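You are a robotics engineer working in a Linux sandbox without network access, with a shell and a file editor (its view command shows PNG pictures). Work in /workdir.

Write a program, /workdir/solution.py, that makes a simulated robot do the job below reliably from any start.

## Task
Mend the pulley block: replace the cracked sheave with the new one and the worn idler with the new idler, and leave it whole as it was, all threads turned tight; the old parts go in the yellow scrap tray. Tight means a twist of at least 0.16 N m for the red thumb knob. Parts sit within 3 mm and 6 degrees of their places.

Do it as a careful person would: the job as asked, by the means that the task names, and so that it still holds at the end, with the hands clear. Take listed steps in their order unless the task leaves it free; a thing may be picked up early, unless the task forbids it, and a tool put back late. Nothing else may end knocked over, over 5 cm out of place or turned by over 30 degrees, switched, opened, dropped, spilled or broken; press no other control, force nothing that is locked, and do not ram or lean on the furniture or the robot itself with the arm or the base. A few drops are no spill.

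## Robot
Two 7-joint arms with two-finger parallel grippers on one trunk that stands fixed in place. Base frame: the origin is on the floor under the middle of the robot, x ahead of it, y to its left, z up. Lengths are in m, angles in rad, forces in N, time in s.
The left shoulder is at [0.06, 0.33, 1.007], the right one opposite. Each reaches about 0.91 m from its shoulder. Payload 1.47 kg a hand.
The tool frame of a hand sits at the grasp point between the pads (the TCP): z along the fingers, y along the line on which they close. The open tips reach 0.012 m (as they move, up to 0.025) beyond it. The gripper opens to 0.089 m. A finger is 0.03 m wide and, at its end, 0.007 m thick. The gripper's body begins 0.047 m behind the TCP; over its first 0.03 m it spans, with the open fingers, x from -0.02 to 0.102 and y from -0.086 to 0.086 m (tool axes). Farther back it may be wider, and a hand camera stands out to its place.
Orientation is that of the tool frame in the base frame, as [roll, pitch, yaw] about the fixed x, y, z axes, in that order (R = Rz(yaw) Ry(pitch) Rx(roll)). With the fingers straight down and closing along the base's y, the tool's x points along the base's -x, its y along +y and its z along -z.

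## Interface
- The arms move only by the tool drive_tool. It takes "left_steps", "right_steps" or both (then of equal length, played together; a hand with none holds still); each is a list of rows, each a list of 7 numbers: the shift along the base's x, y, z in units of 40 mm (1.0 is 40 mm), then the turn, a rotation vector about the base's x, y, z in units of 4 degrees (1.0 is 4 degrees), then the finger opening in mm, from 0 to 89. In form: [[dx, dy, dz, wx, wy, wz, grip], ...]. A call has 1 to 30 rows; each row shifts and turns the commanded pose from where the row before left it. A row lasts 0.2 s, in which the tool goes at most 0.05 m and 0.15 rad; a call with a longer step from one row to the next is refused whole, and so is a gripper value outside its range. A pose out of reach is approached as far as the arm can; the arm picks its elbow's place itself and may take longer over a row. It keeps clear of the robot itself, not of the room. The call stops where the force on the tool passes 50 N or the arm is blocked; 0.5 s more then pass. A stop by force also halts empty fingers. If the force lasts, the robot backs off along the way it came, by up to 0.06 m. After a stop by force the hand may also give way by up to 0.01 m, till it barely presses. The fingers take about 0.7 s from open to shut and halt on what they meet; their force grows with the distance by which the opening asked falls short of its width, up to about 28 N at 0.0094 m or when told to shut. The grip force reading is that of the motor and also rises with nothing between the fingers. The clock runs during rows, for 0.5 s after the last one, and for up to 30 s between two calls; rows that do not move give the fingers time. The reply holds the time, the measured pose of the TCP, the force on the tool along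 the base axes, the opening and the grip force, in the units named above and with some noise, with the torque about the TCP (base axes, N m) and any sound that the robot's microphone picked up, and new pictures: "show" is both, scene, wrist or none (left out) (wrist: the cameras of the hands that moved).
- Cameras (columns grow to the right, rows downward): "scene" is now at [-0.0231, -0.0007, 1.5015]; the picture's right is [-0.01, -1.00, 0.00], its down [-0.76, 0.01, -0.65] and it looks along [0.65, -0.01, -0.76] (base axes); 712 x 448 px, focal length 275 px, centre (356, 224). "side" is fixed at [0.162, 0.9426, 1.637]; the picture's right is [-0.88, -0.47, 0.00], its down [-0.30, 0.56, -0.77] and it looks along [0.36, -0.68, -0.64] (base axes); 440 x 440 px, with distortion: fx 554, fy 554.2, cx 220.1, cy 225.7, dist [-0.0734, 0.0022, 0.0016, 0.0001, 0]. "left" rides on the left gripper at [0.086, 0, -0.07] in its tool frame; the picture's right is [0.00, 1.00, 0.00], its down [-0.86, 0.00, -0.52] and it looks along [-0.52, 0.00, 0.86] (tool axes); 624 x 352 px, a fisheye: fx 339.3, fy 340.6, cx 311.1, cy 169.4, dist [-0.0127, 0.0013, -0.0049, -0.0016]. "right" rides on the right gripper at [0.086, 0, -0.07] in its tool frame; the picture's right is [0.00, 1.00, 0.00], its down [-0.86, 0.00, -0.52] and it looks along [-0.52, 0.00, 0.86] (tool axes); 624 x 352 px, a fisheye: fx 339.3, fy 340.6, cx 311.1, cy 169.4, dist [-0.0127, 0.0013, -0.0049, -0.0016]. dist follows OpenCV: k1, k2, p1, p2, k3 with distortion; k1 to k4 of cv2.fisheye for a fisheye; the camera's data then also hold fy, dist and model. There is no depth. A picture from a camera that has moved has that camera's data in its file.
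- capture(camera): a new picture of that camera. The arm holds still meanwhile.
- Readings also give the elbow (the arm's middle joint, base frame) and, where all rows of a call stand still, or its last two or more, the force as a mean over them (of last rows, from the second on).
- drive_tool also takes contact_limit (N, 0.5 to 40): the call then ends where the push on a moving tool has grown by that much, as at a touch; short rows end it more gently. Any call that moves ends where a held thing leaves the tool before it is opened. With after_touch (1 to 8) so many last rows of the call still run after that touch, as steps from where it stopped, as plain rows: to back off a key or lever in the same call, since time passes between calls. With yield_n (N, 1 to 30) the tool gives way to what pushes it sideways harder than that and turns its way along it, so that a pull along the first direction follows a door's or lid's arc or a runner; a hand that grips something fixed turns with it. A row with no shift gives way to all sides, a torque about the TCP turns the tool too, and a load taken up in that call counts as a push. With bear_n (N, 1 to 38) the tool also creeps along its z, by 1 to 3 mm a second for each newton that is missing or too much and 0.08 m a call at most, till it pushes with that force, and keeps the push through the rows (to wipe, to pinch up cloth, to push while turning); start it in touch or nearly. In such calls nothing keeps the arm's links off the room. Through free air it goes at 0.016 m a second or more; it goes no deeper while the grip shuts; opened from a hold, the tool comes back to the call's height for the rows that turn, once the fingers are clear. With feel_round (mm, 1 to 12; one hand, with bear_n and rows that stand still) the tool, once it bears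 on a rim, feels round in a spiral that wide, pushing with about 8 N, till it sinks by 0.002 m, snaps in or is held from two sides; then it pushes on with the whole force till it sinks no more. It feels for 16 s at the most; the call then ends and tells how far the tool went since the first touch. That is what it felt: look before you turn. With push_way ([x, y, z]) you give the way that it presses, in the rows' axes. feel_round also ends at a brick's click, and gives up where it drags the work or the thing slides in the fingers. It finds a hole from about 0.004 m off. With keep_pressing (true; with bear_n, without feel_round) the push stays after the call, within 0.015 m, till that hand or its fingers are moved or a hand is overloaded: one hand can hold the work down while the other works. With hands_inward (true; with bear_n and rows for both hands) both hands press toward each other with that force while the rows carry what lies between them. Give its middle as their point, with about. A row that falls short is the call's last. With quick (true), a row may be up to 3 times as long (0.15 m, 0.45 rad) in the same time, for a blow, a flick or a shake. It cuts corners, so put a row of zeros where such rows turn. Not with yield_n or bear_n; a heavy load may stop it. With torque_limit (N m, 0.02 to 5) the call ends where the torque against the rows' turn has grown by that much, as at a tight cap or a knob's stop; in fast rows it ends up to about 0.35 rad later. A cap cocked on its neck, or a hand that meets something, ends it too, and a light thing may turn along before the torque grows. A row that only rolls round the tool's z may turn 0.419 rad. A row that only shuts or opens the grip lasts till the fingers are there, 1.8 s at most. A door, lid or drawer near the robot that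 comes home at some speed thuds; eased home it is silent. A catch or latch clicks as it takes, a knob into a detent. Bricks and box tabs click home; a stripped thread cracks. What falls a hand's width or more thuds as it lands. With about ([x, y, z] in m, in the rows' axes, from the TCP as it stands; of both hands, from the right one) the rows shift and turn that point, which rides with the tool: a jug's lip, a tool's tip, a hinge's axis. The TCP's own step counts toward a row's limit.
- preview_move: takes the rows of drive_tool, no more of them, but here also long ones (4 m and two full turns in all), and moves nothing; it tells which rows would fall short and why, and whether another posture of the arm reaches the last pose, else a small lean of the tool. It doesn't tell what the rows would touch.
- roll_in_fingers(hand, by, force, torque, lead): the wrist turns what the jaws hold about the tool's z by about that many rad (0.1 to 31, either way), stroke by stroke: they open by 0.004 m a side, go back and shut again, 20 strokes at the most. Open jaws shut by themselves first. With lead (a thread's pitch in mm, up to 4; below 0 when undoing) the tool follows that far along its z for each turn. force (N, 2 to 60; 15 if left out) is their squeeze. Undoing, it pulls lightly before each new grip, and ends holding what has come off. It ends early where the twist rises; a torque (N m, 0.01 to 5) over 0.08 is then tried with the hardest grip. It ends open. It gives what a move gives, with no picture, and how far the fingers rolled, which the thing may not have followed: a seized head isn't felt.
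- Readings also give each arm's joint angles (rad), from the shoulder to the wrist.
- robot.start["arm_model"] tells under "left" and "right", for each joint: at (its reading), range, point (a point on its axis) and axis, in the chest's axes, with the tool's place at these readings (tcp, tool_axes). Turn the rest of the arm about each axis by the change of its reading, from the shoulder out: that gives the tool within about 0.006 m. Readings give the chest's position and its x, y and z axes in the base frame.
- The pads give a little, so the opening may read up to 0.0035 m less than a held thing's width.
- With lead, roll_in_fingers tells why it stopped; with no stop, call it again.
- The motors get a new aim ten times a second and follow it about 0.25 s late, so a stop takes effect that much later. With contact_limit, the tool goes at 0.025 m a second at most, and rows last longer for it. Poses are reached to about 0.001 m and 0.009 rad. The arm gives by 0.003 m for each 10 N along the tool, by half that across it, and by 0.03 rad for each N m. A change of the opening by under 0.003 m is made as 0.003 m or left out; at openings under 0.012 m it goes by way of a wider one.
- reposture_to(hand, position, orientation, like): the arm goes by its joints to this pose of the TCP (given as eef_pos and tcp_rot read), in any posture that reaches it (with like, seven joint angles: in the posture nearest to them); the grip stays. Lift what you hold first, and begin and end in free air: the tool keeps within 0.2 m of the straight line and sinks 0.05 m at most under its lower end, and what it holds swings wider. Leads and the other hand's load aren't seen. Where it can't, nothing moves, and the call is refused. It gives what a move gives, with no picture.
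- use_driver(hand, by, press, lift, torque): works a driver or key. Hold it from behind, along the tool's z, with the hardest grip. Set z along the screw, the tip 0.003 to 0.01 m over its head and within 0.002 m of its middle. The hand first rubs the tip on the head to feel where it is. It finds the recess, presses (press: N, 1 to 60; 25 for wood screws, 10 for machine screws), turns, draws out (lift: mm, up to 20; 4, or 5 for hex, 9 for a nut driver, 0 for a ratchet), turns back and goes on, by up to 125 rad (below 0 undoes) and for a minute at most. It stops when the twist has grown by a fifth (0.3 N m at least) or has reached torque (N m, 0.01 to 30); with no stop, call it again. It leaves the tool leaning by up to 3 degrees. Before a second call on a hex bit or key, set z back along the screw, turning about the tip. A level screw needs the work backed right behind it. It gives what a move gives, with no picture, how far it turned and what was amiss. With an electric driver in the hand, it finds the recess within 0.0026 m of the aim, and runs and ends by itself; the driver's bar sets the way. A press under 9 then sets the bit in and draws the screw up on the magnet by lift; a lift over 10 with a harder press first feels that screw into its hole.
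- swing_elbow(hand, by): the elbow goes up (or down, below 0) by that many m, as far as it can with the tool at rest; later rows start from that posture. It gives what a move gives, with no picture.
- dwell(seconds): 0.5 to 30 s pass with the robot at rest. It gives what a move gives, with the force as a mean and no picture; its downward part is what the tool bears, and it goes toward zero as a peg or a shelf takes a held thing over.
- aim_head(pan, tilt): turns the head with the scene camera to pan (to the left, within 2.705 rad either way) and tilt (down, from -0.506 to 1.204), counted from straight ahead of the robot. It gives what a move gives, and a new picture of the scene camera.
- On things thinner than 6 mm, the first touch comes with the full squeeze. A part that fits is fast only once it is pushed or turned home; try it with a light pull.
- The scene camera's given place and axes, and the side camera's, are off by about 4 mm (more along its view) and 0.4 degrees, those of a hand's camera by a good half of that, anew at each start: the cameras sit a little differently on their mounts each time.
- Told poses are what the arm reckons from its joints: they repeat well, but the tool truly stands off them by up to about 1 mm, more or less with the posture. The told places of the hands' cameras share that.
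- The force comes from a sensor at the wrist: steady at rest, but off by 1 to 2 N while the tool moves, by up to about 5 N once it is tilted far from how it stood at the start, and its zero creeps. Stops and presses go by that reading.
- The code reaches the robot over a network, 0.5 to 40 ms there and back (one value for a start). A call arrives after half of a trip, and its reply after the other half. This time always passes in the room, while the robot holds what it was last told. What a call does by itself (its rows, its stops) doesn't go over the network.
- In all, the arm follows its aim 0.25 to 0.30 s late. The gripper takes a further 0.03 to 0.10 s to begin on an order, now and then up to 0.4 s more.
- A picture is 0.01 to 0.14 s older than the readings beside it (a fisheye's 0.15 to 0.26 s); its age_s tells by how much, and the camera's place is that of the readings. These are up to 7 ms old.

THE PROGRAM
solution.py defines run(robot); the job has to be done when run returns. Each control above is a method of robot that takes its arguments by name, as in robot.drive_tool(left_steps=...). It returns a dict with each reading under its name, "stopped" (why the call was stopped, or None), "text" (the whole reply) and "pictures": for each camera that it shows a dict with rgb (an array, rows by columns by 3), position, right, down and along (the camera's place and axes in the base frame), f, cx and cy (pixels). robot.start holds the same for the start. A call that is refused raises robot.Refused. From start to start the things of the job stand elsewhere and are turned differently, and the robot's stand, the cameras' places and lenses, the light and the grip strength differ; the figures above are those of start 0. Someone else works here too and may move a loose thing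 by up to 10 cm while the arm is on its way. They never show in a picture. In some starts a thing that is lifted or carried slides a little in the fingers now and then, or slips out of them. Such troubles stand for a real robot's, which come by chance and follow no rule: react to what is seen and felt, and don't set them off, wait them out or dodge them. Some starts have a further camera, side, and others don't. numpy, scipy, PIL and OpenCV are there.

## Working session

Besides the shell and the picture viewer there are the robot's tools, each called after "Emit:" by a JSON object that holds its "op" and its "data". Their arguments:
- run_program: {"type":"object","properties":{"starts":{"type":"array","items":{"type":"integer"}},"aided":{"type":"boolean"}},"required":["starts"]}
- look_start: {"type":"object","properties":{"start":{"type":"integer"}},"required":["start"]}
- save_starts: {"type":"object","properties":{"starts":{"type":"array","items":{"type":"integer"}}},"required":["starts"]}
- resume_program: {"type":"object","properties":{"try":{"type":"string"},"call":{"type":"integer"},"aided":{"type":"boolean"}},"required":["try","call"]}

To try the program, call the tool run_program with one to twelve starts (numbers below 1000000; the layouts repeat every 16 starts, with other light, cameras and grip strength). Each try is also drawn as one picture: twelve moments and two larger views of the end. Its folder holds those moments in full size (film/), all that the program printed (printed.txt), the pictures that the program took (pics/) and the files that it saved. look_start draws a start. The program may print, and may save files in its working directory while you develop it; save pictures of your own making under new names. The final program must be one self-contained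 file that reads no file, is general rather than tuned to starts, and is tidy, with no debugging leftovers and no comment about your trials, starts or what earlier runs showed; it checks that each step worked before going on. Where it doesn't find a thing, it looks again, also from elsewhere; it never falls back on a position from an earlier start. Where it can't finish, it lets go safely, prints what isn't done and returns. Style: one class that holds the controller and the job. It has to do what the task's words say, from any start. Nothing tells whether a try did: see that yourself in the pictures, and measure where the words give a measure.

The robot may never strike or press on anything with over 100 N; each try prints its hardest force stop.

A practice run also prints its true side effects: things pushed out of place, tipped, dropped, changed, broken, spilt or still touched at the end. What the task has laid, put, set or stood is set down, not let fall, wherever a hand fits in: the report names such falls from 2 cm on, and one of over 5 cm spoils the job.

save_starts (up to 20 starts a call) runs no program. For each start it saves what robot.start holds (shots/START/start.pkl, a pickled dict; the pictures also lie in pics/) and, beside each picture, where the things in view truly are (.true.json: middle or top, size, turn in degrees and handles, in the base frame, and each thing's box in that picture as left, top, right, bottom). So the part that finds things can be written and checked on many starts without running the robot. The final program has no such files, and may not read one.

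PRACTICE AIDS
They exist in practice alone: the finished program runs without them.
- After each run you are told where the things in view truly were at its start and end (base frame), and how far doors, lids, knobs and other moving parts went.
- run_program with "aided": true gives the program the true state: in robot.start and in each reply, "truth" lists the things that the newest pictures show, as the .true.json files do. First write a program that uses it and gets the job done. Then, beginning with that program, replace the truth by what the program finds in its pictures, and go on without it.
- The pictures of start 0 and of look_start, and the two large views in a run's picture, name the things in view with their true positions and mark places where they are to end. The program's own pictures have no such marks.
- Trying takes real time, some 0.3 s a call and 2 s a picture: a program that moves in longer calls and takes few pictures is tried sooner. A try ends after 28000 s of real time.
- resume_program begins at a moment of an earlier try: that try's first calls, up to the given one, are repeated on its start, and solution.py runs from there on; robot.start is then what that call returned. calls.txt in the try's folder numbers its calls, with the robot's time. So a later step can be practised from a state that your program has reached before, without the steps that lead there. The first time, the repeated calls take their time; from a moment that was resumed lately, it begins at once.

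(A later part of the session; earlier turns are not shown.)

```bash
cd /workdir && wc -l dev/p*.py && cat dev/p0_head.py dev/p1_arm.py
```

```text
   56 dev/p0_head.py
  165 dev/p1_arm.py
  175 dev/p2_vision.py
   81 dev/p3_find.py
  171 dev/p4_plan.py
  166 dev/p5_look.py
  154 dev/p6_hand.py
  137 dev/p7_fit.py
   87 dev/p8_job.py
 1192 total
"""Mend the pulley block: strip it, scrap the old wheels, fit the new ones and close it again.

Lengths are in m and angles in rad. A pose is [x, y, z of the underside, roll, pitch, yaw].
"""
from itertools import combinations, product
from types import SimpleNamespace

import cv2
import numpy as np
from scipy.optimize import least_squares
from scipy.spatial.transform import Rotation


class Unfinished(Exception):
    """A step could not be done."""


class Slipped(Exception):
    """The part has left the fingers."""


class PulleyMender:
    HANDS = ('left', 'right')
    # Half length along x, half length along y (equal for round things), height, colour.
    KINDS = {
        'board': (0.140, 0.350, 0.000, None),
        'plate': (0.055, 0.100, 0.014, None),
        'block': (0.055, 0.100, 0.014, None),
        'tray': (0.075, 0.075, 0.025, 'yellow'),
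        'bar': (0.017, 0.082, 0.008, None),
        'knob': (0.017, 0.017, 0.021, 'red'),
        'spacer': (0.010, 0.010, 0.011, 'yellow'),
        'keeper': (0.011, 0.011, 0.040, None),
        'pin': (0.008, 0.008, 0.074, None),
        'new sheave': (0.029, 0.029, 0.018, 'blue'),
        'new idler': (0.023, 0.023, 0.018, 'green'),
        'old sheave': (0.029, 0.029, 0.018, None),
        'old idler': (0.023, 0.023, 0.018, None),
    }
    # Middle and spread of the hue in degrees, and least saturation.
    COLOURS = {'red': (355, 20, 0.4), 'yellow': (44, 20, 0.5), 'green': (130, 40, 0.35), 'blue': (220, 22, 0.45)}
    # The turn after which a thing that is not round looks the same again.
    PERIODS = {'bar': np.pi, 'tray': np.pi / 2, 'knob': 2 * np.pi / 5}
    # Heights over the board at which the parts sit in the whole block.
    SEATS = {'sheave': 0.025, 'idler': 0.025, 'spacer': 0.043, 'bar': 0.054, 'knob': 0.063}
    TRAY_FLOOR = 0.004
    PIN_OFFSET = 0.047
    PIN_TOP = 0.074
    KNOB_TOP = 0.084
    STROKE = 4 * 2 * np.pi / 5
    STROKE_LEAD = 0.001
    TIGHT = 0.24
    CAMERA_MOUNT = np.array([0.086, 0.0, -0.07])
    # How far a hand camera may be off: place, turn, focal length, centre, distortion.
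    LENS_SLACK = np.array([0.003] * 3 + [0.006] * 3 + [0.012, 0.003, 0.003, 0.015])

    def __init__(self, robot):
        self.robot = robot
        self.readings = dict(robot.start)
        self.lens = {hand: np.zeros(10) for hand in self.HANDS}
        self.jaws = {hand: 0.089 for hand in self.HANDS}
        self.shoulder, self.wrist_sign, self.middle_yaw = {}, {}, {}
        chest, axes = np.array(self.readings['chest position']), np.array(self.readings['chest axes'])
        for hand in self.HANDS:
            arm = robot.start['arm_model'][hand]
            self.shoulder[hand] = chest + np.array(arm['point'][0]) @ axes
            self.wrist_sign[hand] = np.sign(arm['axis'][6][2])
            self.middle_yaw[hand] = self.heading(hand) - self.wrist_sign[hand] * arm['at'][6]
        self.board = self.plate = self.tray = None
        self.parts = []
        self.held = self.busy = None

    # ------------------------------------------------------------------ readings

    def position(self, hand):
        return np.array(self.readings[hand + '_eef_pos'])

    def rotation(self, hand):
        return Rotation.from_euler('xyz', self.readings[hand + '_tcp_rot']).as_matrix()

    def width(self, hand):
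        return self.readings[hand + '_grip_width']

    def force(self, hand):
        return np.array(self.readings[hand + '_force'])

    def twist(self, hand):
        return self.readings[hand + '_ft_torque'][2]

    def heading(self, hand):
        closing = self.rotation(hand)[:, 1]
        return np.arctan2(-closing[0], closing[1])

    def free_yaw(self, hand):
        """The yaw at which the wrist would now be in the middle of its range."""
        middle = self.heading(hand) - self.wrist_sign[hand] * self.readings[hand + '_joint angles'][6]
        return self.middle_yaw[hand] + self.wrap(middle - self.middle_yaw[hand])

    def yaw(self, hand):
        """The hand's yaw, counted through the wrist's whole range."""
        return self.free_yaw(hand) + self.wrist_sign[hand] * self.readings[hand + '_joint angles'][6]

    def lean(self, hand):
        return np.arcsin(self.rotation(hand)[2, 0])

    @staticmethod
    def wrap(angle, period=2 * np.pi):
        return (angle + period / 2) % period - period / 2

    @staticmethod
    def attitude(yaw, lean=0.0):
        """Tool axes with the fingers down, leaning towards the camera's side."""
        angles = np.stack(np.broadcast_arrays(lean, yaw), -1)
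        return Rotation.from_euler('yz', angles).as_matrix() * [-1, 1, -1]

    @staticmethod
    def finger_reach(opening):
        """How far the fingertips stand out beyond the TCP."""
        return np.interp(opening, [0, 0.010, 0.020, 0.034, 0.046, 0.058, 0.070, 0.089],
                         [0.0244, 0.0251, 0.0253, 0.0247, 0.0232, 0.0214, 0.0187, 0.0121])

    # ------------------------------------------------------------------ motion

    def drive(self, hand, steps, still=0, **limits):
        """Play steps of (shift, turn), then some still rows. Tells whether the arm was stopped."""
        grip = float(1000 * self.jaws[hand])
        rows = [[*map(float, np.r_[shift, np.degrees(turn)] / ([0.04] * 3 + [4] * 3)), grip] for shift, turn in steps]
        rows += [[0.0] * 6 + [grip]] * still
        for first in range(0, len(rows), 30):
            self.readings.update(self.robot.drive_tool(**{hand + '_steps': rows[first:first + 30]}, **limits))
            if self.held and self.held.hand == hand and self.width(hand) < self.held.width - 0.008:
                raise Slipped
            if self.readings['stopped']:
                return True
        return False

    def go(self, hand, place=None, yaw=None, lean=None, tolerance=0.003, still=1):
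        """Move through free air until the measured pose is the one asked for."""
        place = self.position(hand) if place is None else np.array(place)
        yaw = self.yaw(hand) if yaw is None else yaw
        lean = round(self.lean(hand), 1) if lean is None else lean
        for _ in range(4):
            start = np.r_[self.position(hand), self.yaw(hand), self.lean(hand)]
            change = np.r_[place, yaw, lean] - start
            rolling = np.linalg.norm(change[:3]) < 0.01 and abs(lean) + abs(start[4]) < 0.03
            if rolling and abs(change[3]) > 0.5:
                self.roll(hand, change[3])
                continue
            count = int(np.ceil(max(np.linalg.norm(change[:3]) / 0.04, np.hypot(*change[3:]) / 0.13, 0.01)))
            shares = np.arange(1, count + 1) / count
            if count > 1:
                shares = np.r_[shares[:-1], 1 - 0.35 / count, 1]
            path = start + np.r_[0, shares][:, None] * change
            turns = self.attitude(path[:, 3], path[:, 4])
            turns[0] = self.rotation(hand)
            turns = Rotation.from_matrix(turns[1:] @ turns[:-1].transpose(0, 2, 1)).as_rotvec()
            self.drive(hand, zip(np.diff(path[:, :3], axis=0), turns), still)
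            miss = np.linalg.norm(self.position(hand) - place)
            if max(miss, 0.1 * abs(self.yaw(hand) - yaw), 0.1 * abs(self.lean(hand) - lean)) < tolerance:
                return
        if miss > 0.004:
            raise Unfinished(f'the {hand} hand cannot get to {np.round(place, 3)}')

    def roll(self, hand, angle, pivot=None, rise=0.0, step=0.41, still=0, **limits):
        """Turn the upright hand about a vertical axis, the TCP's own unless a pivot is given."""
        count = int(np.ceil(abs(angle) / step))
        arm = np.zeros(2) if pivot is None else self.position(hand)[:2] - pivot[:2]
        circle = np.diff(complex(*arm) * np.exp(1j * np.linspace(0, angle, count + 1)))
        steps = [([z.real, z.imag, rise / count], [0, 0, angle / count]) for z in circle]
        return self.drive(hand, steps, still, **limits)

    def shift(self, hand, by, step=0.03, still=0, **limits):
        """Shift the hand from where it was last sent."""
        count = int(np.ceil(max(np.linalg.norm(by) / step, 0.01)))
        return self.drive(hand, [(np.array(by) / count, np.zeros(3))] * count, still, **limits)

    def lower(self, hand, depth, limit=3.0, step=0.002):
        """Go down by at most depth; tells whether the hand touched something."""
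        return self.shift(hand, [0, 0, -depth], step, contact_limit=limit)

    def set_jaws(self, hand, opening):
        self.jaws[hand] = min(opening, 0.089)
        self.drive(hand, [], still=1)

    def travel_height(self):
        """Height of the TCP at which the fingers and their load clear the block."""
        return self.plate[2] + 0.125

    def rise(self, hand, height):
        if self.position(hand)[2] < height - 0.003:
            self.go(hand, [*self.position(hand)[:2], height], still=0)

    def travel(self, hand, place, yaw, lean=0.0, above=0.0):
        """Bring a hand over a place, going clear of everything, with the other arm out of the way."""
        self.rest(self.HANDS[hand == self.HANDS[0]])
        self.busy = hand
        height = self.travel_height() + above
        self.rise(hand, self.travel_height())
        turn = yaw - self.yaw(hand)
        spare = abs(turn) - 0.13 * np.linalg.norm(place[:2] - self.position(hand)[:2]) / 0.04
        if spare > 0.5 and abs(self.lean(hand)) < 0.03:
            self.roll(hand, np.sign(turn) * spare)
        self.go(hand, [*place[:2], height], yaw, lean, still=2)

    def rest(self, hand):
        """Draw an arm back to its own side."""
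        shoulder = self.shoulder[hand]
        place = shoulder + [0.23, 0.13 * np.sign(shoulder[1]), 0.04]
        if np.linalg.norm(self.position(hand) - place) > 0.03:
            if self.plate is not None:
                self.rise(hand, self.travel_height())
            self.go(hand, place, lean=0.0, tolerance=0.02, still=0)

    def reach_left(self, hand, places, tools):
        """How much farther the arm could stretch at these poses of the TCP."""
        fingers = tools[..., 2]
        arm = self.shoulder[hand] - (places - 0.247 * fingers)
        along = (arm * fingers).sum(-1)
        across = np.sqrt(np.maximum((arm * arm).sum(-1) - along ** 2, 0))
        return 0.64 - np.hypot(along, across - 0.076)
```

```bash
cd /workdir && cat dev/p2_vision.py dev/p3_find.py
```

```text
    # ------------------------------------------------------------------ cameras

    def make_view(self, picture, hand=None):
        """A picture with its camera and its colour gradients."""
        rgb = picture['rgb'].astype(np.float32)
        u, _, vt = np.linalg.svd([picture['right'], picture['down'], picture['along']])
        view = SimpleNamespace(
            hand=hand, rgb=rgb, place=np.array(picture['position']), axes=u @ vt,
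            focal=np.array([picture['f'], picture.get('fy', picture['f'])]),
            centre=np.array([picture['cx'], picture['cy']]), dist=picture.get('dist'))
        if hand:
            view.tcp, view.tool = self.position(hand), self.rotation(hand)
            view.opening = self.width(hand)
            view.place = view.tcp + view.tool @ self.CAMERA_MOUNT
        level = rgb * (200 / max(np.percentile(rgb, 90), 1))
        view.slopes = []
        for blur in (0.6, 1.5):
            smooth = cv2.GaussianBlur(level, (0, 0), blur)
            view.slopes.append([cv2.Scharr(smooth, -1, i, 1 - i) / 32 for i in (1, 0)])
        return view

    def project(self, view, points, lens=None):
        """Pixels of points of the base frame."""
        q = (points - view.place) @ view.axes.T
        if not view.hand:
            return q[..., :2] / np.maximum(q[..., 2:], 1e-3) * view.focal + view.centre
        lens = self.lens[view.hand] if lens is None else lens
        q = (q - lens[:3]) @ Rotation.from_rotvec(lens[3:6]).as_matrix()
        across = np.maximum(np.hypot(q[..., 0], q[..., 1]), 1e-9)
        angle = np.minimum(np.arctan2(across, q[..., 2]), 1.4)
        k1, k2, k3, k4 = view.dist[:4]
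        radius = angle * np.polyval([k4, k3, k2, k1 + lens[9], 1], angle * angle)
        scale = (radius / across)[..., None] * view.focal * (1 + lens[6])
        return q[..., :2] * scale + view.centre + 1000 * lens[7:9]

    def in_sight(self, view, points, pixels):
        """Which points are inside the picture and not behind a finger."""
        rows, columns = view.rgb.shape[:2]
        seen = ((pixels > 3) & (pixels < (columns - 4, rows - 4))).all(-1)
        if view.hand:
            ray = (points - view.tcp) @ view.tool - self.CAMERA_MOUNT
            tip = self.finger_reach(view.opening) + 0.003
            for face in (0.017, 0.0, -0.017):
                share = (face - self.CAMERA_MOUNT[0]) / np.minimum(ray[..., 0], -1e-6)
                side = np.abs(share * ray[..., 1]) - view.opening / 2
                above_tip = tip - self.CAMERA_MOUNT[2] - share * ray[..., 2]
                seen &= ~((share < 1) & (above_tip > 0) & (side > -0.002) & (side < 0.011 + 0.5 * above_tip))
        return seen

    @staticmethod
    def sample(image, pixels):
        return cv2.remap(image, pixels.astype(np.float32), None, cv2.INTER_CUBIC,
                         borderMode=cv2.BORDER_REPLICATE)

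    # ------------------------------------------------------------------ outlines

    def outline(self, kind):
        """Edge points of a thing: x, y, normal x, normal y, top z, foot z, and 1 if darker inside."""
        def ring(radius, top, foot=None, dark=0, y=0.0, count=24):
            turn = np.arange(count) * 2 * np.pi / count
            return [[radius * c, y + radius * s, c, s, top, top if foot is None else foot, dark]
                    for c, s in zip(np.cos(turn), np.sin(turn))]

        def frame(foot, dark, pitch):
            return [row for sign in (1, -1) for row in (
                [[sign * a, y, sign, 0, height, foot, dark] for y in np.arange(0.007 - b, b - 0.005, pitch)]
                + [[x, sign * b, 0, sign, height, foot, dark] for x in np.arange(0.007 - a, a - 0.005, pitch)])]

        a, b, height, _ = self.KINDS[kind]
        if kind == 'board':
            rows = frame(0.0, -1, 0.02)
        elif kind in ('plate', 'block'):
            rows = frame(0.0, 1, 0.004)
            if kind == 'block':
                rows += [row for side in (1, -1) for row in ring(0.0044, self.KNOB_TOP, dark=1, y=side * self.PIN_OFFSET)]
        elif kind == 'tray':
            rows = frame(height, 0, 0.008)
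        elif kind == 'bar':
            rows = frame(height, 0, 0.008)
            rows += ring(0.0048, height, y=self.PIN_OFFSET) + ring(0.0048, height, y=-self.PIN_OFFSET)
        elif kind == 'knob':
            turn = np.arange(40) * 2 * np.pi / 40
            rim = (0.0158 + 0.0014 * np.cos(5 * turn)) * np.exp(1j * turn)
            normal = -1j * (np.roll(rim, -1) - np.roll(rim, 1))
            rows = [[p.real, p.imag, n.real, n.imag, height - 0.001, 0.010, 0] for p, n in zip(rim, normal / abs(normal))]
            rows += ring(0.0044, height, dark=1)
        elif kind == 'spacer':
            rows = ring(a, height - 0.0005, 0.0005, count=36) + ring(0.0058, height)
        else:
            rows = ring(a, height - 0.001, 0.001, count=48) + ring(0.013, height, count=36)
        return np.array(rows)

    def edges(self, view, kind, poses, lens=None):
        """For each pose: the outline's own points, their pixels, their outward normals, and which show."""
        rows = self.outline(kind)
        turn = Rotation.from_euler('xyz', poses[:, 3:]).as_matrix()
        eye = ((view.place - poses[:, :3])[:, None] @ turn)[..., :2]
        facing = ((eye - rows[:, :2]) * rows[:, 2:4]).sum(-1) > 0
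        local = np.dstack([np.broadcast_to(rows[:, :2], (*facing.shape, 2)), np.where(facing, rows[:, 5], rows[:, 4])])
        back = turn.transpose(0, 2, 1)
        points = local @ back + poses[:, None, :3]
        pixels = self.project(view, points, lens)
        along = self.project(view, points + 1e-4 * np.c_[-rows[:, 3], rows[:, 2]] @ back[:, :2], lens) - pixels
        normals = np.stack([-along[..., 1], along[..., 0]], -1)
        normals /= np.maximum(np.linalg.norm(normals, axis=-1, keepdims=True), 1e-12)
        return local, pixels, normals, self.in_sight(view, points, pixels), rows[:, 6]

    def slopes(self, view, pixels, normals, dark, coarse):
        """Squared colour change across the outline (0 if it runs the wrong way) and in all."""
        gx, gy = (self.sample(image, pixels) for image in view.slopes[coarse])
        across = gx * normals[..., :1] + gy * normals[..., 1:]
        return (across ** 2).sum(-1) * (across.sum(-1) * dark >= 0), (gx ** 2 + gy ** 2).sum(-1)

    def agreement(self, view, kind, poses):
        """How well the picture's edges follow the outline at each pose, 1 at best."""
        scores = []
        for batch in np.array_split(poses, 1 + len(poses) // 2000):
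            _, pixels, normals, seen, dark = self.edges(view, kind, batch)
            across, total = self.slopes(view, pixels, normals, dark, coarse=True)
            score = np.maximum(4 * across - 3 * total, 0) / (total + 20)
            scores.append((score * seen).sum(1) / np.maximum(seen.sum(1), 0.55 * seen.shape[1]))
        return np.concatenate(scores)

    def scan(self, view, kind, pose, span, step, turns=(0.0,), rises=(0.0,), tilts=(0.0,)):
        """The best pose on a grid round the given one; rises go along the line of sight, tilts keep the top in place."""
        shifts = np.arange(-span, span + step / 2, step)
        changes = np.array(list(product(shifts, shifts, rises, tilts, tilts, turns)))
        poses = pose + changes
        up = np.array([0, 0, self.KINDS[kind][2]])
        sight = pose[:3] + up - view.place
        poses[:, :2] += changes[:, 2:3] * sight[:2] / sight[2]
        poses[:, :3] += Rotation.from_euler('xyz', pose[3:]).apply(up) - Rotation.from_euler('xyz', poses[:, 3:]).apply(up)
        return poses[np.argmax(self.agreement(view, kind, poses))]

    def adjust(self, views, kind, pose, slack, reaches=(3.0, 1.5), calibrate=False):
        """Draw a pose (and, if asked, the camera) onto the edges; slack is how far each value may stray."""
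        hand = views[0].hand
        lens = self.lens.get(hand, np.zeros(10))
        state = np.r_[pose, lens]
        prior = np.r_[pose, np.zeros(10)]
        slack = np.r_[slack, self.LENS_SLACK * calibrate]
        free = slack > 0
        for reach in reaches:
            matches = [self.nearest_edges(view, kind, state[:6], state[6:], reach) for view in views]

            def misfit(values):
                state[free] = values
                turn = Rotation.from_euler('xyz', state[3:6]).as_matrix()
                gaps = np.concatenate([
                    ((self.project(view, local @ turn.T + state[:3], state[6:]) - pixels) * normals).sum(1)
                    for view, (local, pixels, normals) in zip(views, matches)])
                softened = np.sign(gaps) * np.sqrt(np.log1p((gaps * 4 / reach) ** 2))
                return np.r_[softened, (state - prior)[free] / slack[free]]

            state[free] = least_squares(misfit, state[free], x_scale=slack[free], max_nfev=25).x
        if calibrate:
            self.lens[hand] = state[6:]
        return state[:6]

    def nearest_edges(self, view, kind, pose, lens, reach):
        """The outline's points that have an edge within reach pixels, with the pixels of those edges."""
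        local, pixels, normals, seen, dark = self.edges(view, kind, pose[None], lens)
        local, pixels, normals, seen = local[0], pixels[0], normals[0], seen[0]
        offsets = np.arange(-reach - 0.5, reach + 0.6, 0.25)
        line = pixels[:, None] + offsets[:, None] * normals[:, None]
        across, total = self.slopes(view, line, normals[:, None], dark[:, None], coarse=False)
        across = cv2.GaussianBlur(across, (0, 1), 1.0)
        best = across.argmax(1)
        index = np.arange(len(best))
        peak = across[index, best]
        keep = seen & (best > 0) & (best < len(offsets) - 1) & (peak > 16) & (peak > 0.7 * total[index, best])
        before, after = (across[index, np.clip(best + i, 0, len(offsets) - 1)] for i in (-1, 1))
        shift = offsets[best] + 0.125 * (after - before) / np.maximum(2 * peak - before - after, 1e-6)
        return local[keep], (pixels + shift[:, None] * normals)[keep], normals[keep]

    # ------------------------------------------------------------------ finding things

    def colour_mask(self, rgb, colour):
        middle, spread, least = self.COLOURS[colour]
        hue, saturation, value = cv2.split(cv2.cvtColor(np.clip(rgb, 0, 255), cv2.COLOR_RGB2HSV))
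        return (abs(self.wrap(hue - middle, 360)) < spread) & (saturation > least) & (value > 20)

    def candidates(self, view, kind, centre, radius, count=5):
        """Likely poses within a radius at the height of centre, by edges and colour in a top view."""
        a, b, height, colour = self.KINDS[kind]
        cell = 0.001 if view.hand else 0.0025
        half = int(1.5 * np.hypot(a, b) / cell)
        steps = cell * np.arange(-int(radius / cell) - half, int(radius / cell) + half + 1)
        x, y = np.meshgrid(steps, steps, indexing='ij')
        points = centre[:3] + np.dstack([x, y, np.full_like(x, height)])
        pixels = self.project(view, points)
        seen = self.in_sight(view, points, pixels)
        flat = self.sample(view.rgb, pixels)
        smooth = cv2.GaussianBlur(flat * (200 / max(np.percentile(view.rgb, 90), 1)), (0, 0), 0.8)
        slope = np.gradient(smooth, axis=0) + 1j * np.gradient(smooth, axis=1)
        field = seen * (slope ** 2).sum(-1) / ((abs(slope) ** 2).sum(-1) + 60)
        rows = self.outline(kind)
        best, best_turn = np.zeros(x.shape), np.zeros(x.shape)
        if view.hand or not colour:
            for turn in np.arange(0, self.PERIODS.get(kind, 1e-6), 0.002 / b):
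                rim, normal = ((rows[:, i] + 1j * rows[:, i + 1]) * np.exp(1j * turn) for i in (0, 2))
                stencil = np.zeros((2 * half + 1,) * 2, complex)
                np.add.at(stencil, tuple(np.round(part / cell).astype(int) + half for part in (rim.real, rim.imag)),
                          normal ** 2 / len(rows))
                score = cv2.filter2D(field.real, -1, stencil.real) + cv2.filter2D(field.imag, -1, stencil.imag)
                best_turn[score > best] = turn
                best = np.maximum(best, score)
        if colour:
            distance = cell * np.hypot(*np.mgrid[-half:half + 1, -half:half + 1]) / a
            inside, outside = distance < 1, (distance > 1.5) & (distance < 2.1)
            mask = (self.colour_mask(flat, colour) & seen).astype(float)
            contrast = cv2.filter2D(mask, -1, inside / inside.sum() - outside / outside.sum())
            best = np.where(contrast > 0.08, best + 0.5 * contrast, 0)
        best[np.hypot(x, y) > radius] = 0
        found = []
        while len(found) < count and best.max() > 0.06:
            at = np.unravel_index(best.argmax(), best.shape)
            found.append(np.r_[centre[:3] + [x[at], y[at], 0], 0, 0, best_turn[at]])
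            best[np.hypot(x - x[at], y - y[at]) < 1.5 * a] = 0
        return found

    def pinpoint(self, view, kind, guess, span=0.003, swing=0.0):
        """The exact pose of a level thing near a guess, and how well it agrees with the picture."""
        turning = kind in self.PERIODS or kind == 'plate'
        step = 0.0012 / self.KINDS[kind][1]
        turns = step * np.arange(-int(swing / step), int(swing / step) + 1) if turning else (0.0,)
        pose = self.scan(view, kind, guess, span, 0.001, turns)
        pose = self.adjust([view], kind, pose, [0.003, 0.003, 0, 0, 0, 0.1 * turning])
        return pose, self.agreement(view, kind, pose[None])[0]

    def find_block(self, view):
        """The plate's pose from a pair of red knobs, whose known spacing also gives their height."""
        middle = np.mean(list(self.shoulder.values()), axis=0)
        spots = self.candidates(view, 'knob', middle + [0.5, 0, -0.18], 0.55, count=14)
        best, best_score = None, 0.25
        for one, other in combinations(spots, 2):
            line = (one - other)[:2]
            scale = 2 * self.PIN_OFFSET / np.linalg.norm(line)
            if not 0.7 < scale < 1.4:
                continue
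            ray = (one + other)[:3] / 2 + [0, 0, self.KINDS['knob'][2]] - view.place
            yaw = self.wrap(np.arctan2(-line[0], line[1]), np.pi)
            poses = np.array([
                [*(view.place + scale * depth * ray + [dx, dy, 0.005 - self.KNOB_TOP]), 0, 0, yaw + turn]
                for depth, dx, dy, turn in product(np.arange(0.92, 1.09, 0.02), (-0.005, 0, 0.005),
                                                   (-0.003, 0, 0.003), np.arange(-0.08, 0.09, 0.04))])
            scores = self.agreement(view, 'plate', poses)
            if scores.max() > best_score:
                best, best_score = poses[scores.argmax()], scores.max()
        return best if best is None else self.adjust([view], 'plate', best, [0.02, 0.02, 0.03, 0, 0, 0.1])

    def find_board(self, view, plate):
        """The pose of the board under the plate."""
        pose = self.scan(view, 'board', plate, 0.08, 0.008, (-0.06, -0.03, 0, 0.03, 0.06), (-0.02, 0, 0.02))
        return self.adjust([view], 'board', pose, [0.03, 0.03, 0.03, 0, 0, 0.1], (5.0, 3.0, 1.5))
```

```bash
cd /workdir && cat dev/p4_plan.py dev/p5_look.py
```

```text
    # ------------------------------------------------------------------ planning

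    def on_plate(self, side, height):
        """The pose of something on the pin at that side (0: the middle), that high over the board."""
        yaw = self.plate[5]
        along = side * self.PIN_OFFSET * np.array([-np.sin(yaw), np.cos(yaw)])
        return np.r_[self.plate[:2] + along, self.plate[2] + height, 0, 0, yaw]

    def seat(self, part):
        return self.on_plate(part.side, self.SEATS[part.kind.split()[-1]])

    def pose_of(self, part):
        if part.where == 'pin':
            return np.r_[self.seat(part)[:5], self.plate[5] if part.kind == 'bar' else part.pose[5]]
        if part.where == 'hand':
            hand = self.held.hand
            return np.r_[self.position(hand) + self.rotation(hand) @ self.held.offset, 0, 0,
                         self.yaw(hand) + self.held.turn]
        return part.pose

    @staticmethod
    def own_axes(pose, points):
        """Points as x + iy in the axes of a pose."""
        return (points[..., 0] - pose[0] + 1j * (points[..., 1] - pose[1])) * np.exp(-1j * pose[5])

    def gap(self, kind, pose, points):
        """Level distance of points from a thing, below 0 inside it."""
        a, b = self.KINDS[kind][:2]
        local = self.own_axes(pose, points)
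        if a == b and kind != 'tray':
            return abs(local) - a
        x, y = abs(local.real) - a, abs(local.imag) - b
        return np.hypot(np.maximum(x, 0), np.maximum(y, 0)) + np.minimum(np.maximum(x, y), 0)

    def obstacles(self, but):
        """Kind and pose of all that stands about, but for one part."""
        things = [('plate', self.plate), ('tray', self.tray), ('keeper', self.on_plate(0, self.KINDS['plate'][2]))]
        things += [('pin', self.on_plate(side, 0)) for side in (1, -1)]
        return things + [(part.kind, self.pose_of(part)) for part in self.parts if part is not but]

    def opening_for(self, part):
        return 2 * self.KINDS[part.kind][0] + 0.013

    def grip_offset(self, part, lean):
        """Where the middle of the part's underside lies in the tool's axes when it is gripped."""
        tip = np.array([-0.02 * lean, 0, self.finger_reach(2 * self.KINDS[part.kind][0])])
        up = np.array([np.sin(lean), 0, -np.cos(lean)])
        clear = 0.0035 if part.kind == 'knob' else 0.002
        return tip - up * (clear + (0.015 + tip[0]) * np.sin(lean))

    def hand_points(self, opening):
        """Points on the fingers and on the underside of the gripper's body, in the tool's axes."""
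        tip = self.finger_reach(opening - 0.006)
        fingers = [[x, side * (opening / 2 + share * (0.007 + 0.25 * up)), tip - up] for x, side, share, up in
                   product(np.linspace(-0.015, 0.015, 4), (1, -1), (0, 1), (0, 0.008, 0.016, 0.027, 0.045))]
        wide = 0.064 + opening / 4
        body = [[x, y, -0.043] for x, y in product(np.linspace(-0.02, 0.102, 9), np.linspace(-wide, wide, 11))]
        return np.array(fingers + body)

    def stance_costs(self, hand, part, pose, yaws, lean):
        """For each yaw, how awkward it is to hold the part at that pose; infinite if it cannot be done."""
        tools = self.attitude(yaws, lean)
        places = pose[:3] - tools @ self.grip_offset(part, lean)
        above = np.c_[places[:, :2], np.full(len(yaws), self.travel_height())]
        reach = np.minimum(self.reach_left(hand, places, tools), self.reach_left(hand, above, tools))
        costs = np.where(reach > 0, 15 * np.maximum(0.03 - reach, 0), np.inf)
        points = places[:, None] + self.hand_points(self.opening_for(part)) @ tools.transpose(0, 2, 1)
        for kind, other in self.obstacles(but=part):
            gaps = self.gap(kind, other, points)
            if kind == 'tray':
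                gaps = abs(gaps + 0.002) - 0.002
            gaps = np.where(points[..., 2] < other[2] + self.KINDS[kind][2] + 0.0005, gaps, 1).min(1)
            costs += np.where(gaps > 0.0005, 100 * np.maximum(0.012 - gaps, 0), np.inf)
        return costs

    def yaws_for(self, hand, part=None, pose=None):
        """The yaws within the wrist's range at which the jaws fit the part."""
        step, first = np.radians(10), 0.0
        if part and part.kind in self.PERIODS:
            step, first = np.pi if part.kind == 'bar' else np.pi / 5, pose[5] + np.pi / 2
        turns = np.arange(-2 * np.pi, 2 * np.pi, step) + self.wrap(first - self.middle_yaw[hand], step)
        return self.middle_yaw[hand] + turns[abs(turns) < 2.65]

    def tray_spots(self, part):
        """The places round the tray's middle that are free for an old wheel."""
        radius = self.KINDS[part.kind][0]
        ring = 0.031 * np.exp(1j * (self.tray[5] + np.arange(8) * np.pi / 4))
        spots = [self.tray + [offset.real, offset.imag, self.TRAY_FLOOR, 0, 0, 0] for offset in ring]
        return [spot for spot in spots if all(self.gap(other.kind, other.pose, spot) > radius + 0.004
                                              for other in self.parts if other.where == 'tray' and other is not part)]

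    def best_delivery(self, hand, part, goal, lean, turn):
        """Cost, pose and yaw of the best way to the goal; turn is the part's yaw less the hand's."""
        options = [(np.inf, None, None)]
        for pose in self.tray_spots(part) if goal == 'tray' else [self.seat(part)]:
            yaws = self.yaws_for(hand)
            if part.kind == 'bar':
                yaws = self.middle_yaw[hand] + self.wrap(np.array([pose[5] - turn]) - self.middle_yaw[hand])
            costs = self.stance_costs(hand, part, pose, yaws, lean) + 0.03 * abs(yaws - self.yaw(hand))
            if goal == 'pin':
                costs += 0.15 * (1 + part.side * np.sin(yaws - pose[5]))
            options.append((costs.min(), pose, yaws[costs.argmin()]))
        return min(options, key=lambda option: option[0])

    def plan_pick(self, part, goal):
        """Hand, lean and yaw for taking a part, and whether it can go straight to its goal that way."""
        pose = self.pose_of(part)
        options = []
        for hand, lean in product(self.HANDS, (0.0, 0.1, 0.2, 0.3, 0.4)):
            yaws = self.yaws_for(hand, part, pose)
            costs = self.stance_costs(hand, part, pose, yaws, lean) + 0.03 * abs(yaws - self.yaw(hand))
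            costs += 4 * lean + 0.2 * (hand != self.busy) + np.linalg.norm(pose[:2] - self.shoulder[hand][:2])
            if part.tilted:
                costs += 3 * abs(np.sin(yaws + np.pi / 2 - part.hinge))
            yaw, cost = yaws[costs.argmin()], costs.min()
            if np.isfinite(cost):
                onward = 0 if goal == 'board' else self.best_delivery(hand, part, goal, lean, pose[5] - yaw)[0]
                direct = np.isfinite(onward) and not part.tilted and not (lean and part.kind == 'knob')
                options.append(SimpleNamespace(cost=cost + (onward if direct else 5), hand=hand, lean=lean,
                                               yaw=yaw, direct=direct))
        if not options:
            raise Unfinished(f'no hand can get at the {part.kind}')
        return min(options, key=lambda option: option.cost)

    def parking_spot(self, part, shunned):
        """Pose and yaw for putting the held part on a roomy bit of the board, near its pin."""
        hand, lean = self.held.hand, self.held.lean
        a, b = self.KINDS[part.kind][:2]
        grid = np.array([x + 1j * y for x, y in product(np.arange(-0.13, 0.11, 0.005), np.arange(-0.33, 0.34, 0.01))])
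        grid = grid * np.exp(1j * self.board[5]) + complex(*self.board[:2])
        upright = self.attitude(0.0)
        options = []
        for turn in (0, np.pi / 2, -np.pi / 2, np.pi) if part.kind == 'bar' else (0,):
            yaw = self.board[5] + turn
            spine = grid[:, None] + 1j * np.exp(1j * yaw) * np.linspace(a - b, b - a, 9)
            spine = np.dstack([spine.real, spine.imag])
            room = [self.gap(kind, pose, spine).min(1) - a for kind, pose in self.obstacles(but=part) + shunned]
            margin = (-self.gap('board', self.board, spine)).min(1) - a
            places = np.c_[spine[:, 4], np.full(len(grid), self.travel_height())]
            reach = [self.reach_left(other, places, upright) for other in (hand, self.nearest_hand(self.seat(part)))]
            costs = (4 * np.linalg.norm(places[:, :2] - self.seat(part)[:2], axis=1) + 0.1 * abs(turn)
                     + 30 * np.maximum(0.04 - np.array(room), 0).sum(0) + 30 * np.maximum(0.035 - margin, 0)
                     + 3 * (reach[1] < 0.005))
            usable = (np.min(room, axis=0) > 0.012) & (margin > 0.006) & (reach[0] > 0.008)
            options += [(cost, np.r_[place[:2], self.plate[2], 0, 0, yaw])
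                        for cost, place in zip(costs[usable], places[usable])]
        best = (np.inf, None, None)
        for cost, pose in sorted(options, key=lambda option: option[0])[:400]:
            if cost > best[0]:
                break
            yaws = self.yaws_for(hand)
            if part.kind == 'bar':
                yaws = self.middle_yaw[hand] + self.wrap(np.array([pose[5] - self.held.turn]) - self.middle_yaw[hand])
            costs = cost + self.stance_costs(hand, part, pose, yaws, lean) + 0.05 * abs(yaws - self.yaw(hand))
            costs[abs(yaws - self.middle_yaw[hand]) > 2.7] = np.inf
            if costs.min() < best[0]:
                best = (costs.min(), pose, yaws[costs.argmin()])
        if best[1] is None:
            raise Unfinished(f'no room to put the {part.kind} down')
        return best[1:]

    def nearest_hand(self, pose):
        return min(self.HANDS, key=lambda hand: np.linalg.norm(pose[:2] - self.shoulder[hand][:2]))

    def within_reach(self, hand, place, height):
        """The nearest place that the upright hand can be over at that height."""
        place = np.r_[place[:2], height]
        while self.reach_left(hand, place, self.attitude(0.0)) < 0.008:
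            place[:2] += 0.005 * (self.shoulder[hand] - place)[:2]
        return place

    # ------------------------------------------------------------------ looking

    def look(self, camera):
        picture = self.robot.capture(camera=camera)['pictures'][camera]
        return self.make_view(picture, camera if camera in self.HANDS else None)

    def overviews(self):
        """Pictures of the whole bench with the arms out of the way, from one side after another."""
        for hand in self.HANDS:
            self.rest(hand)
        yield self.look('scene')
        for pan in (0.0, 0.5, -0.5):
            self.readings.update(self.robot.aim_head(pan=pan, tilt=0.85))
            yield self.look('scene')

    def survey(self):
        """Find the block, the board, the tray and the new wheels, and list the parts."""
        found = {}
        for view in self.overviews():
            plate = self.find_block(view)
            if plate is None:
                continue
            board = self.find_board(view, plate)
            self.plate = self.adjust([view], 'plate', np.r_[plate[:2], board[2], plate[3:]], [0.02, 0.02, 0, 0, 0, 0.1], (5.0, 2.0))
            self.board = board
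            for kind in ('tray', 'new sheave', 'new idler'):
                found[kind] = self.bench_spots(view, kind)[:1] or found.get(kind)
            if all(found.values()):
                break
        if not found.get('tray'):
            raise Unfinished('the pulley block or the scrap tray is not to be seen')
        self.tray = found['tray'][0]
        for kind, side in (('knob', 1), ('knob', -1), ('bar', 0), ('spacer', 1), ('spacer', -1), ('old sheave', 1),
                           ('old idler', -1), ('new sheave', 1), ('new idler', -1)):
            new = kind.startswith('new')
            pose = (found[kind] or [self.board])[0] if new else self.plate
            self.parts.append(SimpleNamespace(kind=kind, side=side, where='loose' if new else 'pin', pose=pose.copy(),
                                              raised=0.0, tilted=False, done=False))

    def bench_spots(self, view, kind):
        """Where an overview shows something like this, places on the board first."""
        spots = self.candidates(view, kind, self.board, 0.5)
        if kind == 'tray':
            spots = [self.scan(view, kind, spot, 0.04, 0.004, np.arange(-5, 5) * np.pi / 20) for spot in spots]
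        return sorted(spots, key=lambda spot: max(self.gap('board', self.board, spot), 0))

    def calibrate(self, hand, first):
        """Measure the block from several sides, and with it the hand's camera."""
        views = []
        for turn, above, side in ((-2.5, 0.07, 0), (-1.3, -0.015, 1), (0.0, 0.03, 0), (1.3, -0.015, -1), (2.5, 0.0, 0)):
            place = self.within_reach(hand, self.on_plate(side, 0), self.travel_height() + above)
            self.travel(hand, place, self.middle_yaw[hand] + turn * self.wrist_sign[hand], above=above)
            views.append(self.look(hand))
            if first and len(views) == 1:
                self.meet_block(hand, views[0])
        slack = [0.005, 0.005, 0.0002 if first else 0.0007, 0, 0, 0.03]
        plate = self.adjust(views, 'plate', self.plate, slack, (10.0, 6.0, 3.0), calibrate=True)
        plate = self.adjust(views, 'block', np.r_[plate[:2], self.plate[2], plate[3:]], slack, (3.0, 2.0, 1.5), True)
        if np.median([self.agreement(view, 'plate', plate[None]) for view in views]) < 0.45:
            raise Unfinished(f'the {hand} camera cannot make out the block')
        self.plate = np.r_[plate[:2], self.plate[2], plate[3:]]

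    def meet_block(self, hand, view):
        """Correct the overview's places by a near look, and their height by touching the cover bar."""
        rough = self.plate
        plate = self.scan(view, 'plate', rough, 0.027, 0.003, np.arange(-2, 3) * 0.025, np.arange(-4, 5) * 0.005)
        self.plate = self.adjust([view], 'plate', plate, [0.01, 0.01, 0.01, 0, 0, 0.05], (5.0, 3.0, 1.5))
        if self.agreement(view, 'plate', self.plate[None])[0] < 0.4:
            raise Unfinished('the block is not where the overview showed it')
        bar_top = self.SEATS['bar'] + self.KINDS['bar'][2] + self.finger_reach(0)
        self.set_jaws(hand, 0.0)
        self.go(hand, self.plate[:3] + [0, 0, bar_top + 0.018])
        if not self.lower(hand, 0.036):
            raise Unfinished('the cover bar cannot be felt')
        self.plate[2] = self.position(hand)[2] - bar_top
        self.rise(hand, self.travel_height())
        self.set_jaws(hand, 0.089)
        for pose in (self.board, self.tray, *(part.pose for part in self.parts)):
            pose[:3] += (self.plate - rough)[:3]

    def follow_plate(self, view):
        """Measure the plate anew, as it may have shifted."""
        plate = self.adjust([view], 'plate', self.plate, [0.001, 0.001, 0, 0, 0, 0.01], (5.0, 3.0, 1.5))
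        score = self.agreement(view, 'plate', plate[None])[0]
        if score < 0.55:
            other, other_score = self.pinpoint(view, 'plate', self.plate, 0.012, 0.08)
            if other_score > score + 0.1:
                plate, score = other, other_score
        if score > 0.3:
            self.plate = plate

    def locate(self, view, part, radius=0.13):
        """The pose of a loose part as a hand's camera shows it, or None."""
        kind = part.kind
        others = [self.pose_of(other) for other in self.parts if other is not part and other.kind == kind]
        guess = np.r_[part.pose[:2], self.plate[2], 0, 0, part.pose[5]]
        best, best_score = self.pinpoint(view, kind, guess, 0.004, 0.63 if kind == 'knob' else 0.05)
        if best_score < 0.7:
            for spot in self.candidates(view, kind, guess, radius, 4):
                pose, score = self.pinpoint(view, kind, spot, 0.002, 0.05)
                if score > best_score and all(np.linalg.norm((pose - other)[:2]) > 0.015 for other in others):
                    best, best_score = pose, score
        if 0.15 < best_score < 0.7 and kind.startswith(('new', 'old')):
            pose = self.scan(view, kind, best, 0.0045, 0.0015, rises=np.arange(-2, 4) * 0.006, tilts=np.arange(-3, 4) * 0.13)
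            pose = self.adjust([view], kind, pose, [0.005, 0.005, 0.005, 0.1, 0.1, 0])
            score = self.agreement(view, kind, pose[None])[0]
            if score > best_score + 0.1:
                best, best_score = pose, score
        if best_score < 0.55 or self.edges(view, kind, best[None])[3].mean() < 0.75:
            return None
        if kind in self.PERIODS:
            best[5] = part.pose[5] + self.wrap(best[5] - part.pose[5], self.PERIODS[kind])
        return best

    def note(self, part, pose):
        """Record where a loose part lies, as the level pose at which to grip it. Tells how far off the old one was."""
        up = Rotation.from_euler('xyz', pose[3:]).apply([0, 0, 1])
        half = self.KINDS[part.kind][2] / 2
        middle = pose[:3] + half * up
        part.tilted, part.hinge = up[2] < np.cos(0.12), np.arctan2(up[0], -up[1])
        old, part.pose = part.pose, np.r_[middle[:2], max(middle[2] - half, self.plate[2]), 0, 0, pose[5]]
        turned = abs(pose[5] - old[5]) * self.KINDS[part.kind][1] * (part.kind in self.PERIODS)
        return max(np.linalg.norm((part.pose - old)[:2]), turned)

    def follow_parts(self, view, but):
        """Update the coloured loose parts that a picture shows. Tells whether any has moved."""
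        moved = False
        for part in self.parts:
            if part is not but and part.where == 'loose' and self.KINDS[part.kind][3]:
                pose = self.locate(view, part)
                if pose is not None:
                    moved |= self.note(part, pose) > 0.008
        return moved

    def search(self, part, hand):
        """Look for a missing part: from higher up and other sides, then all over the board."""
        def places():
            yield part.pose
            if self.KINDS[part.kind][3]:
                yield from self.bench_spots(next(self.overviews()), part.kind)[:3]
            for along, across in product((0.0, 0.15, -0.15, 0.3, -0.3), (-0.06, 0.06)):
                shift = complex(across, along) * np.exp(1j * self.board[5])
                yield self.board + [shift.real, shift.imag, 0, 0, 0, 0]

        for index, place in enumerate(places()):
            hand = self.nearest_hand(place) if index else hand
            part.pose = np.r_[place[:5], part.pose[5]]
            for turn in (0.0, 1.6) if index < 4 else (0.0,):
                over = self.within_reach(hand, place, self.travel_height() + 0.04)
                self.travel(hand, over, self.middle_yaw[hand] + turn, above=0.04)
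                pose = self.locate(self.look(hand), part, 0.16)
                if pose is not None:
                    self.note(part, pose)
                    return
        raise Unfinished(f'the {part.kind} is not to be found')

    def measure_held(self, view):
        """Measure how the part sits in the fingers. Tells how far that is from what was thought, and how sure."""
        held = self.held
        guess = self.pose_of(held.part)
        pose, score = self.pinpoint(view, held.part.kind, guess, 0.005, 0.3 * (held.part.kind == 'knob'))
        if score > 0.25:
            held.offset = (pose[:3] - view.tcp) @ view.tool
            held.turn += self.wrap(pose[5] - guess[5])
        return np.linalg.norm((pose - guess)[:2]), score
```

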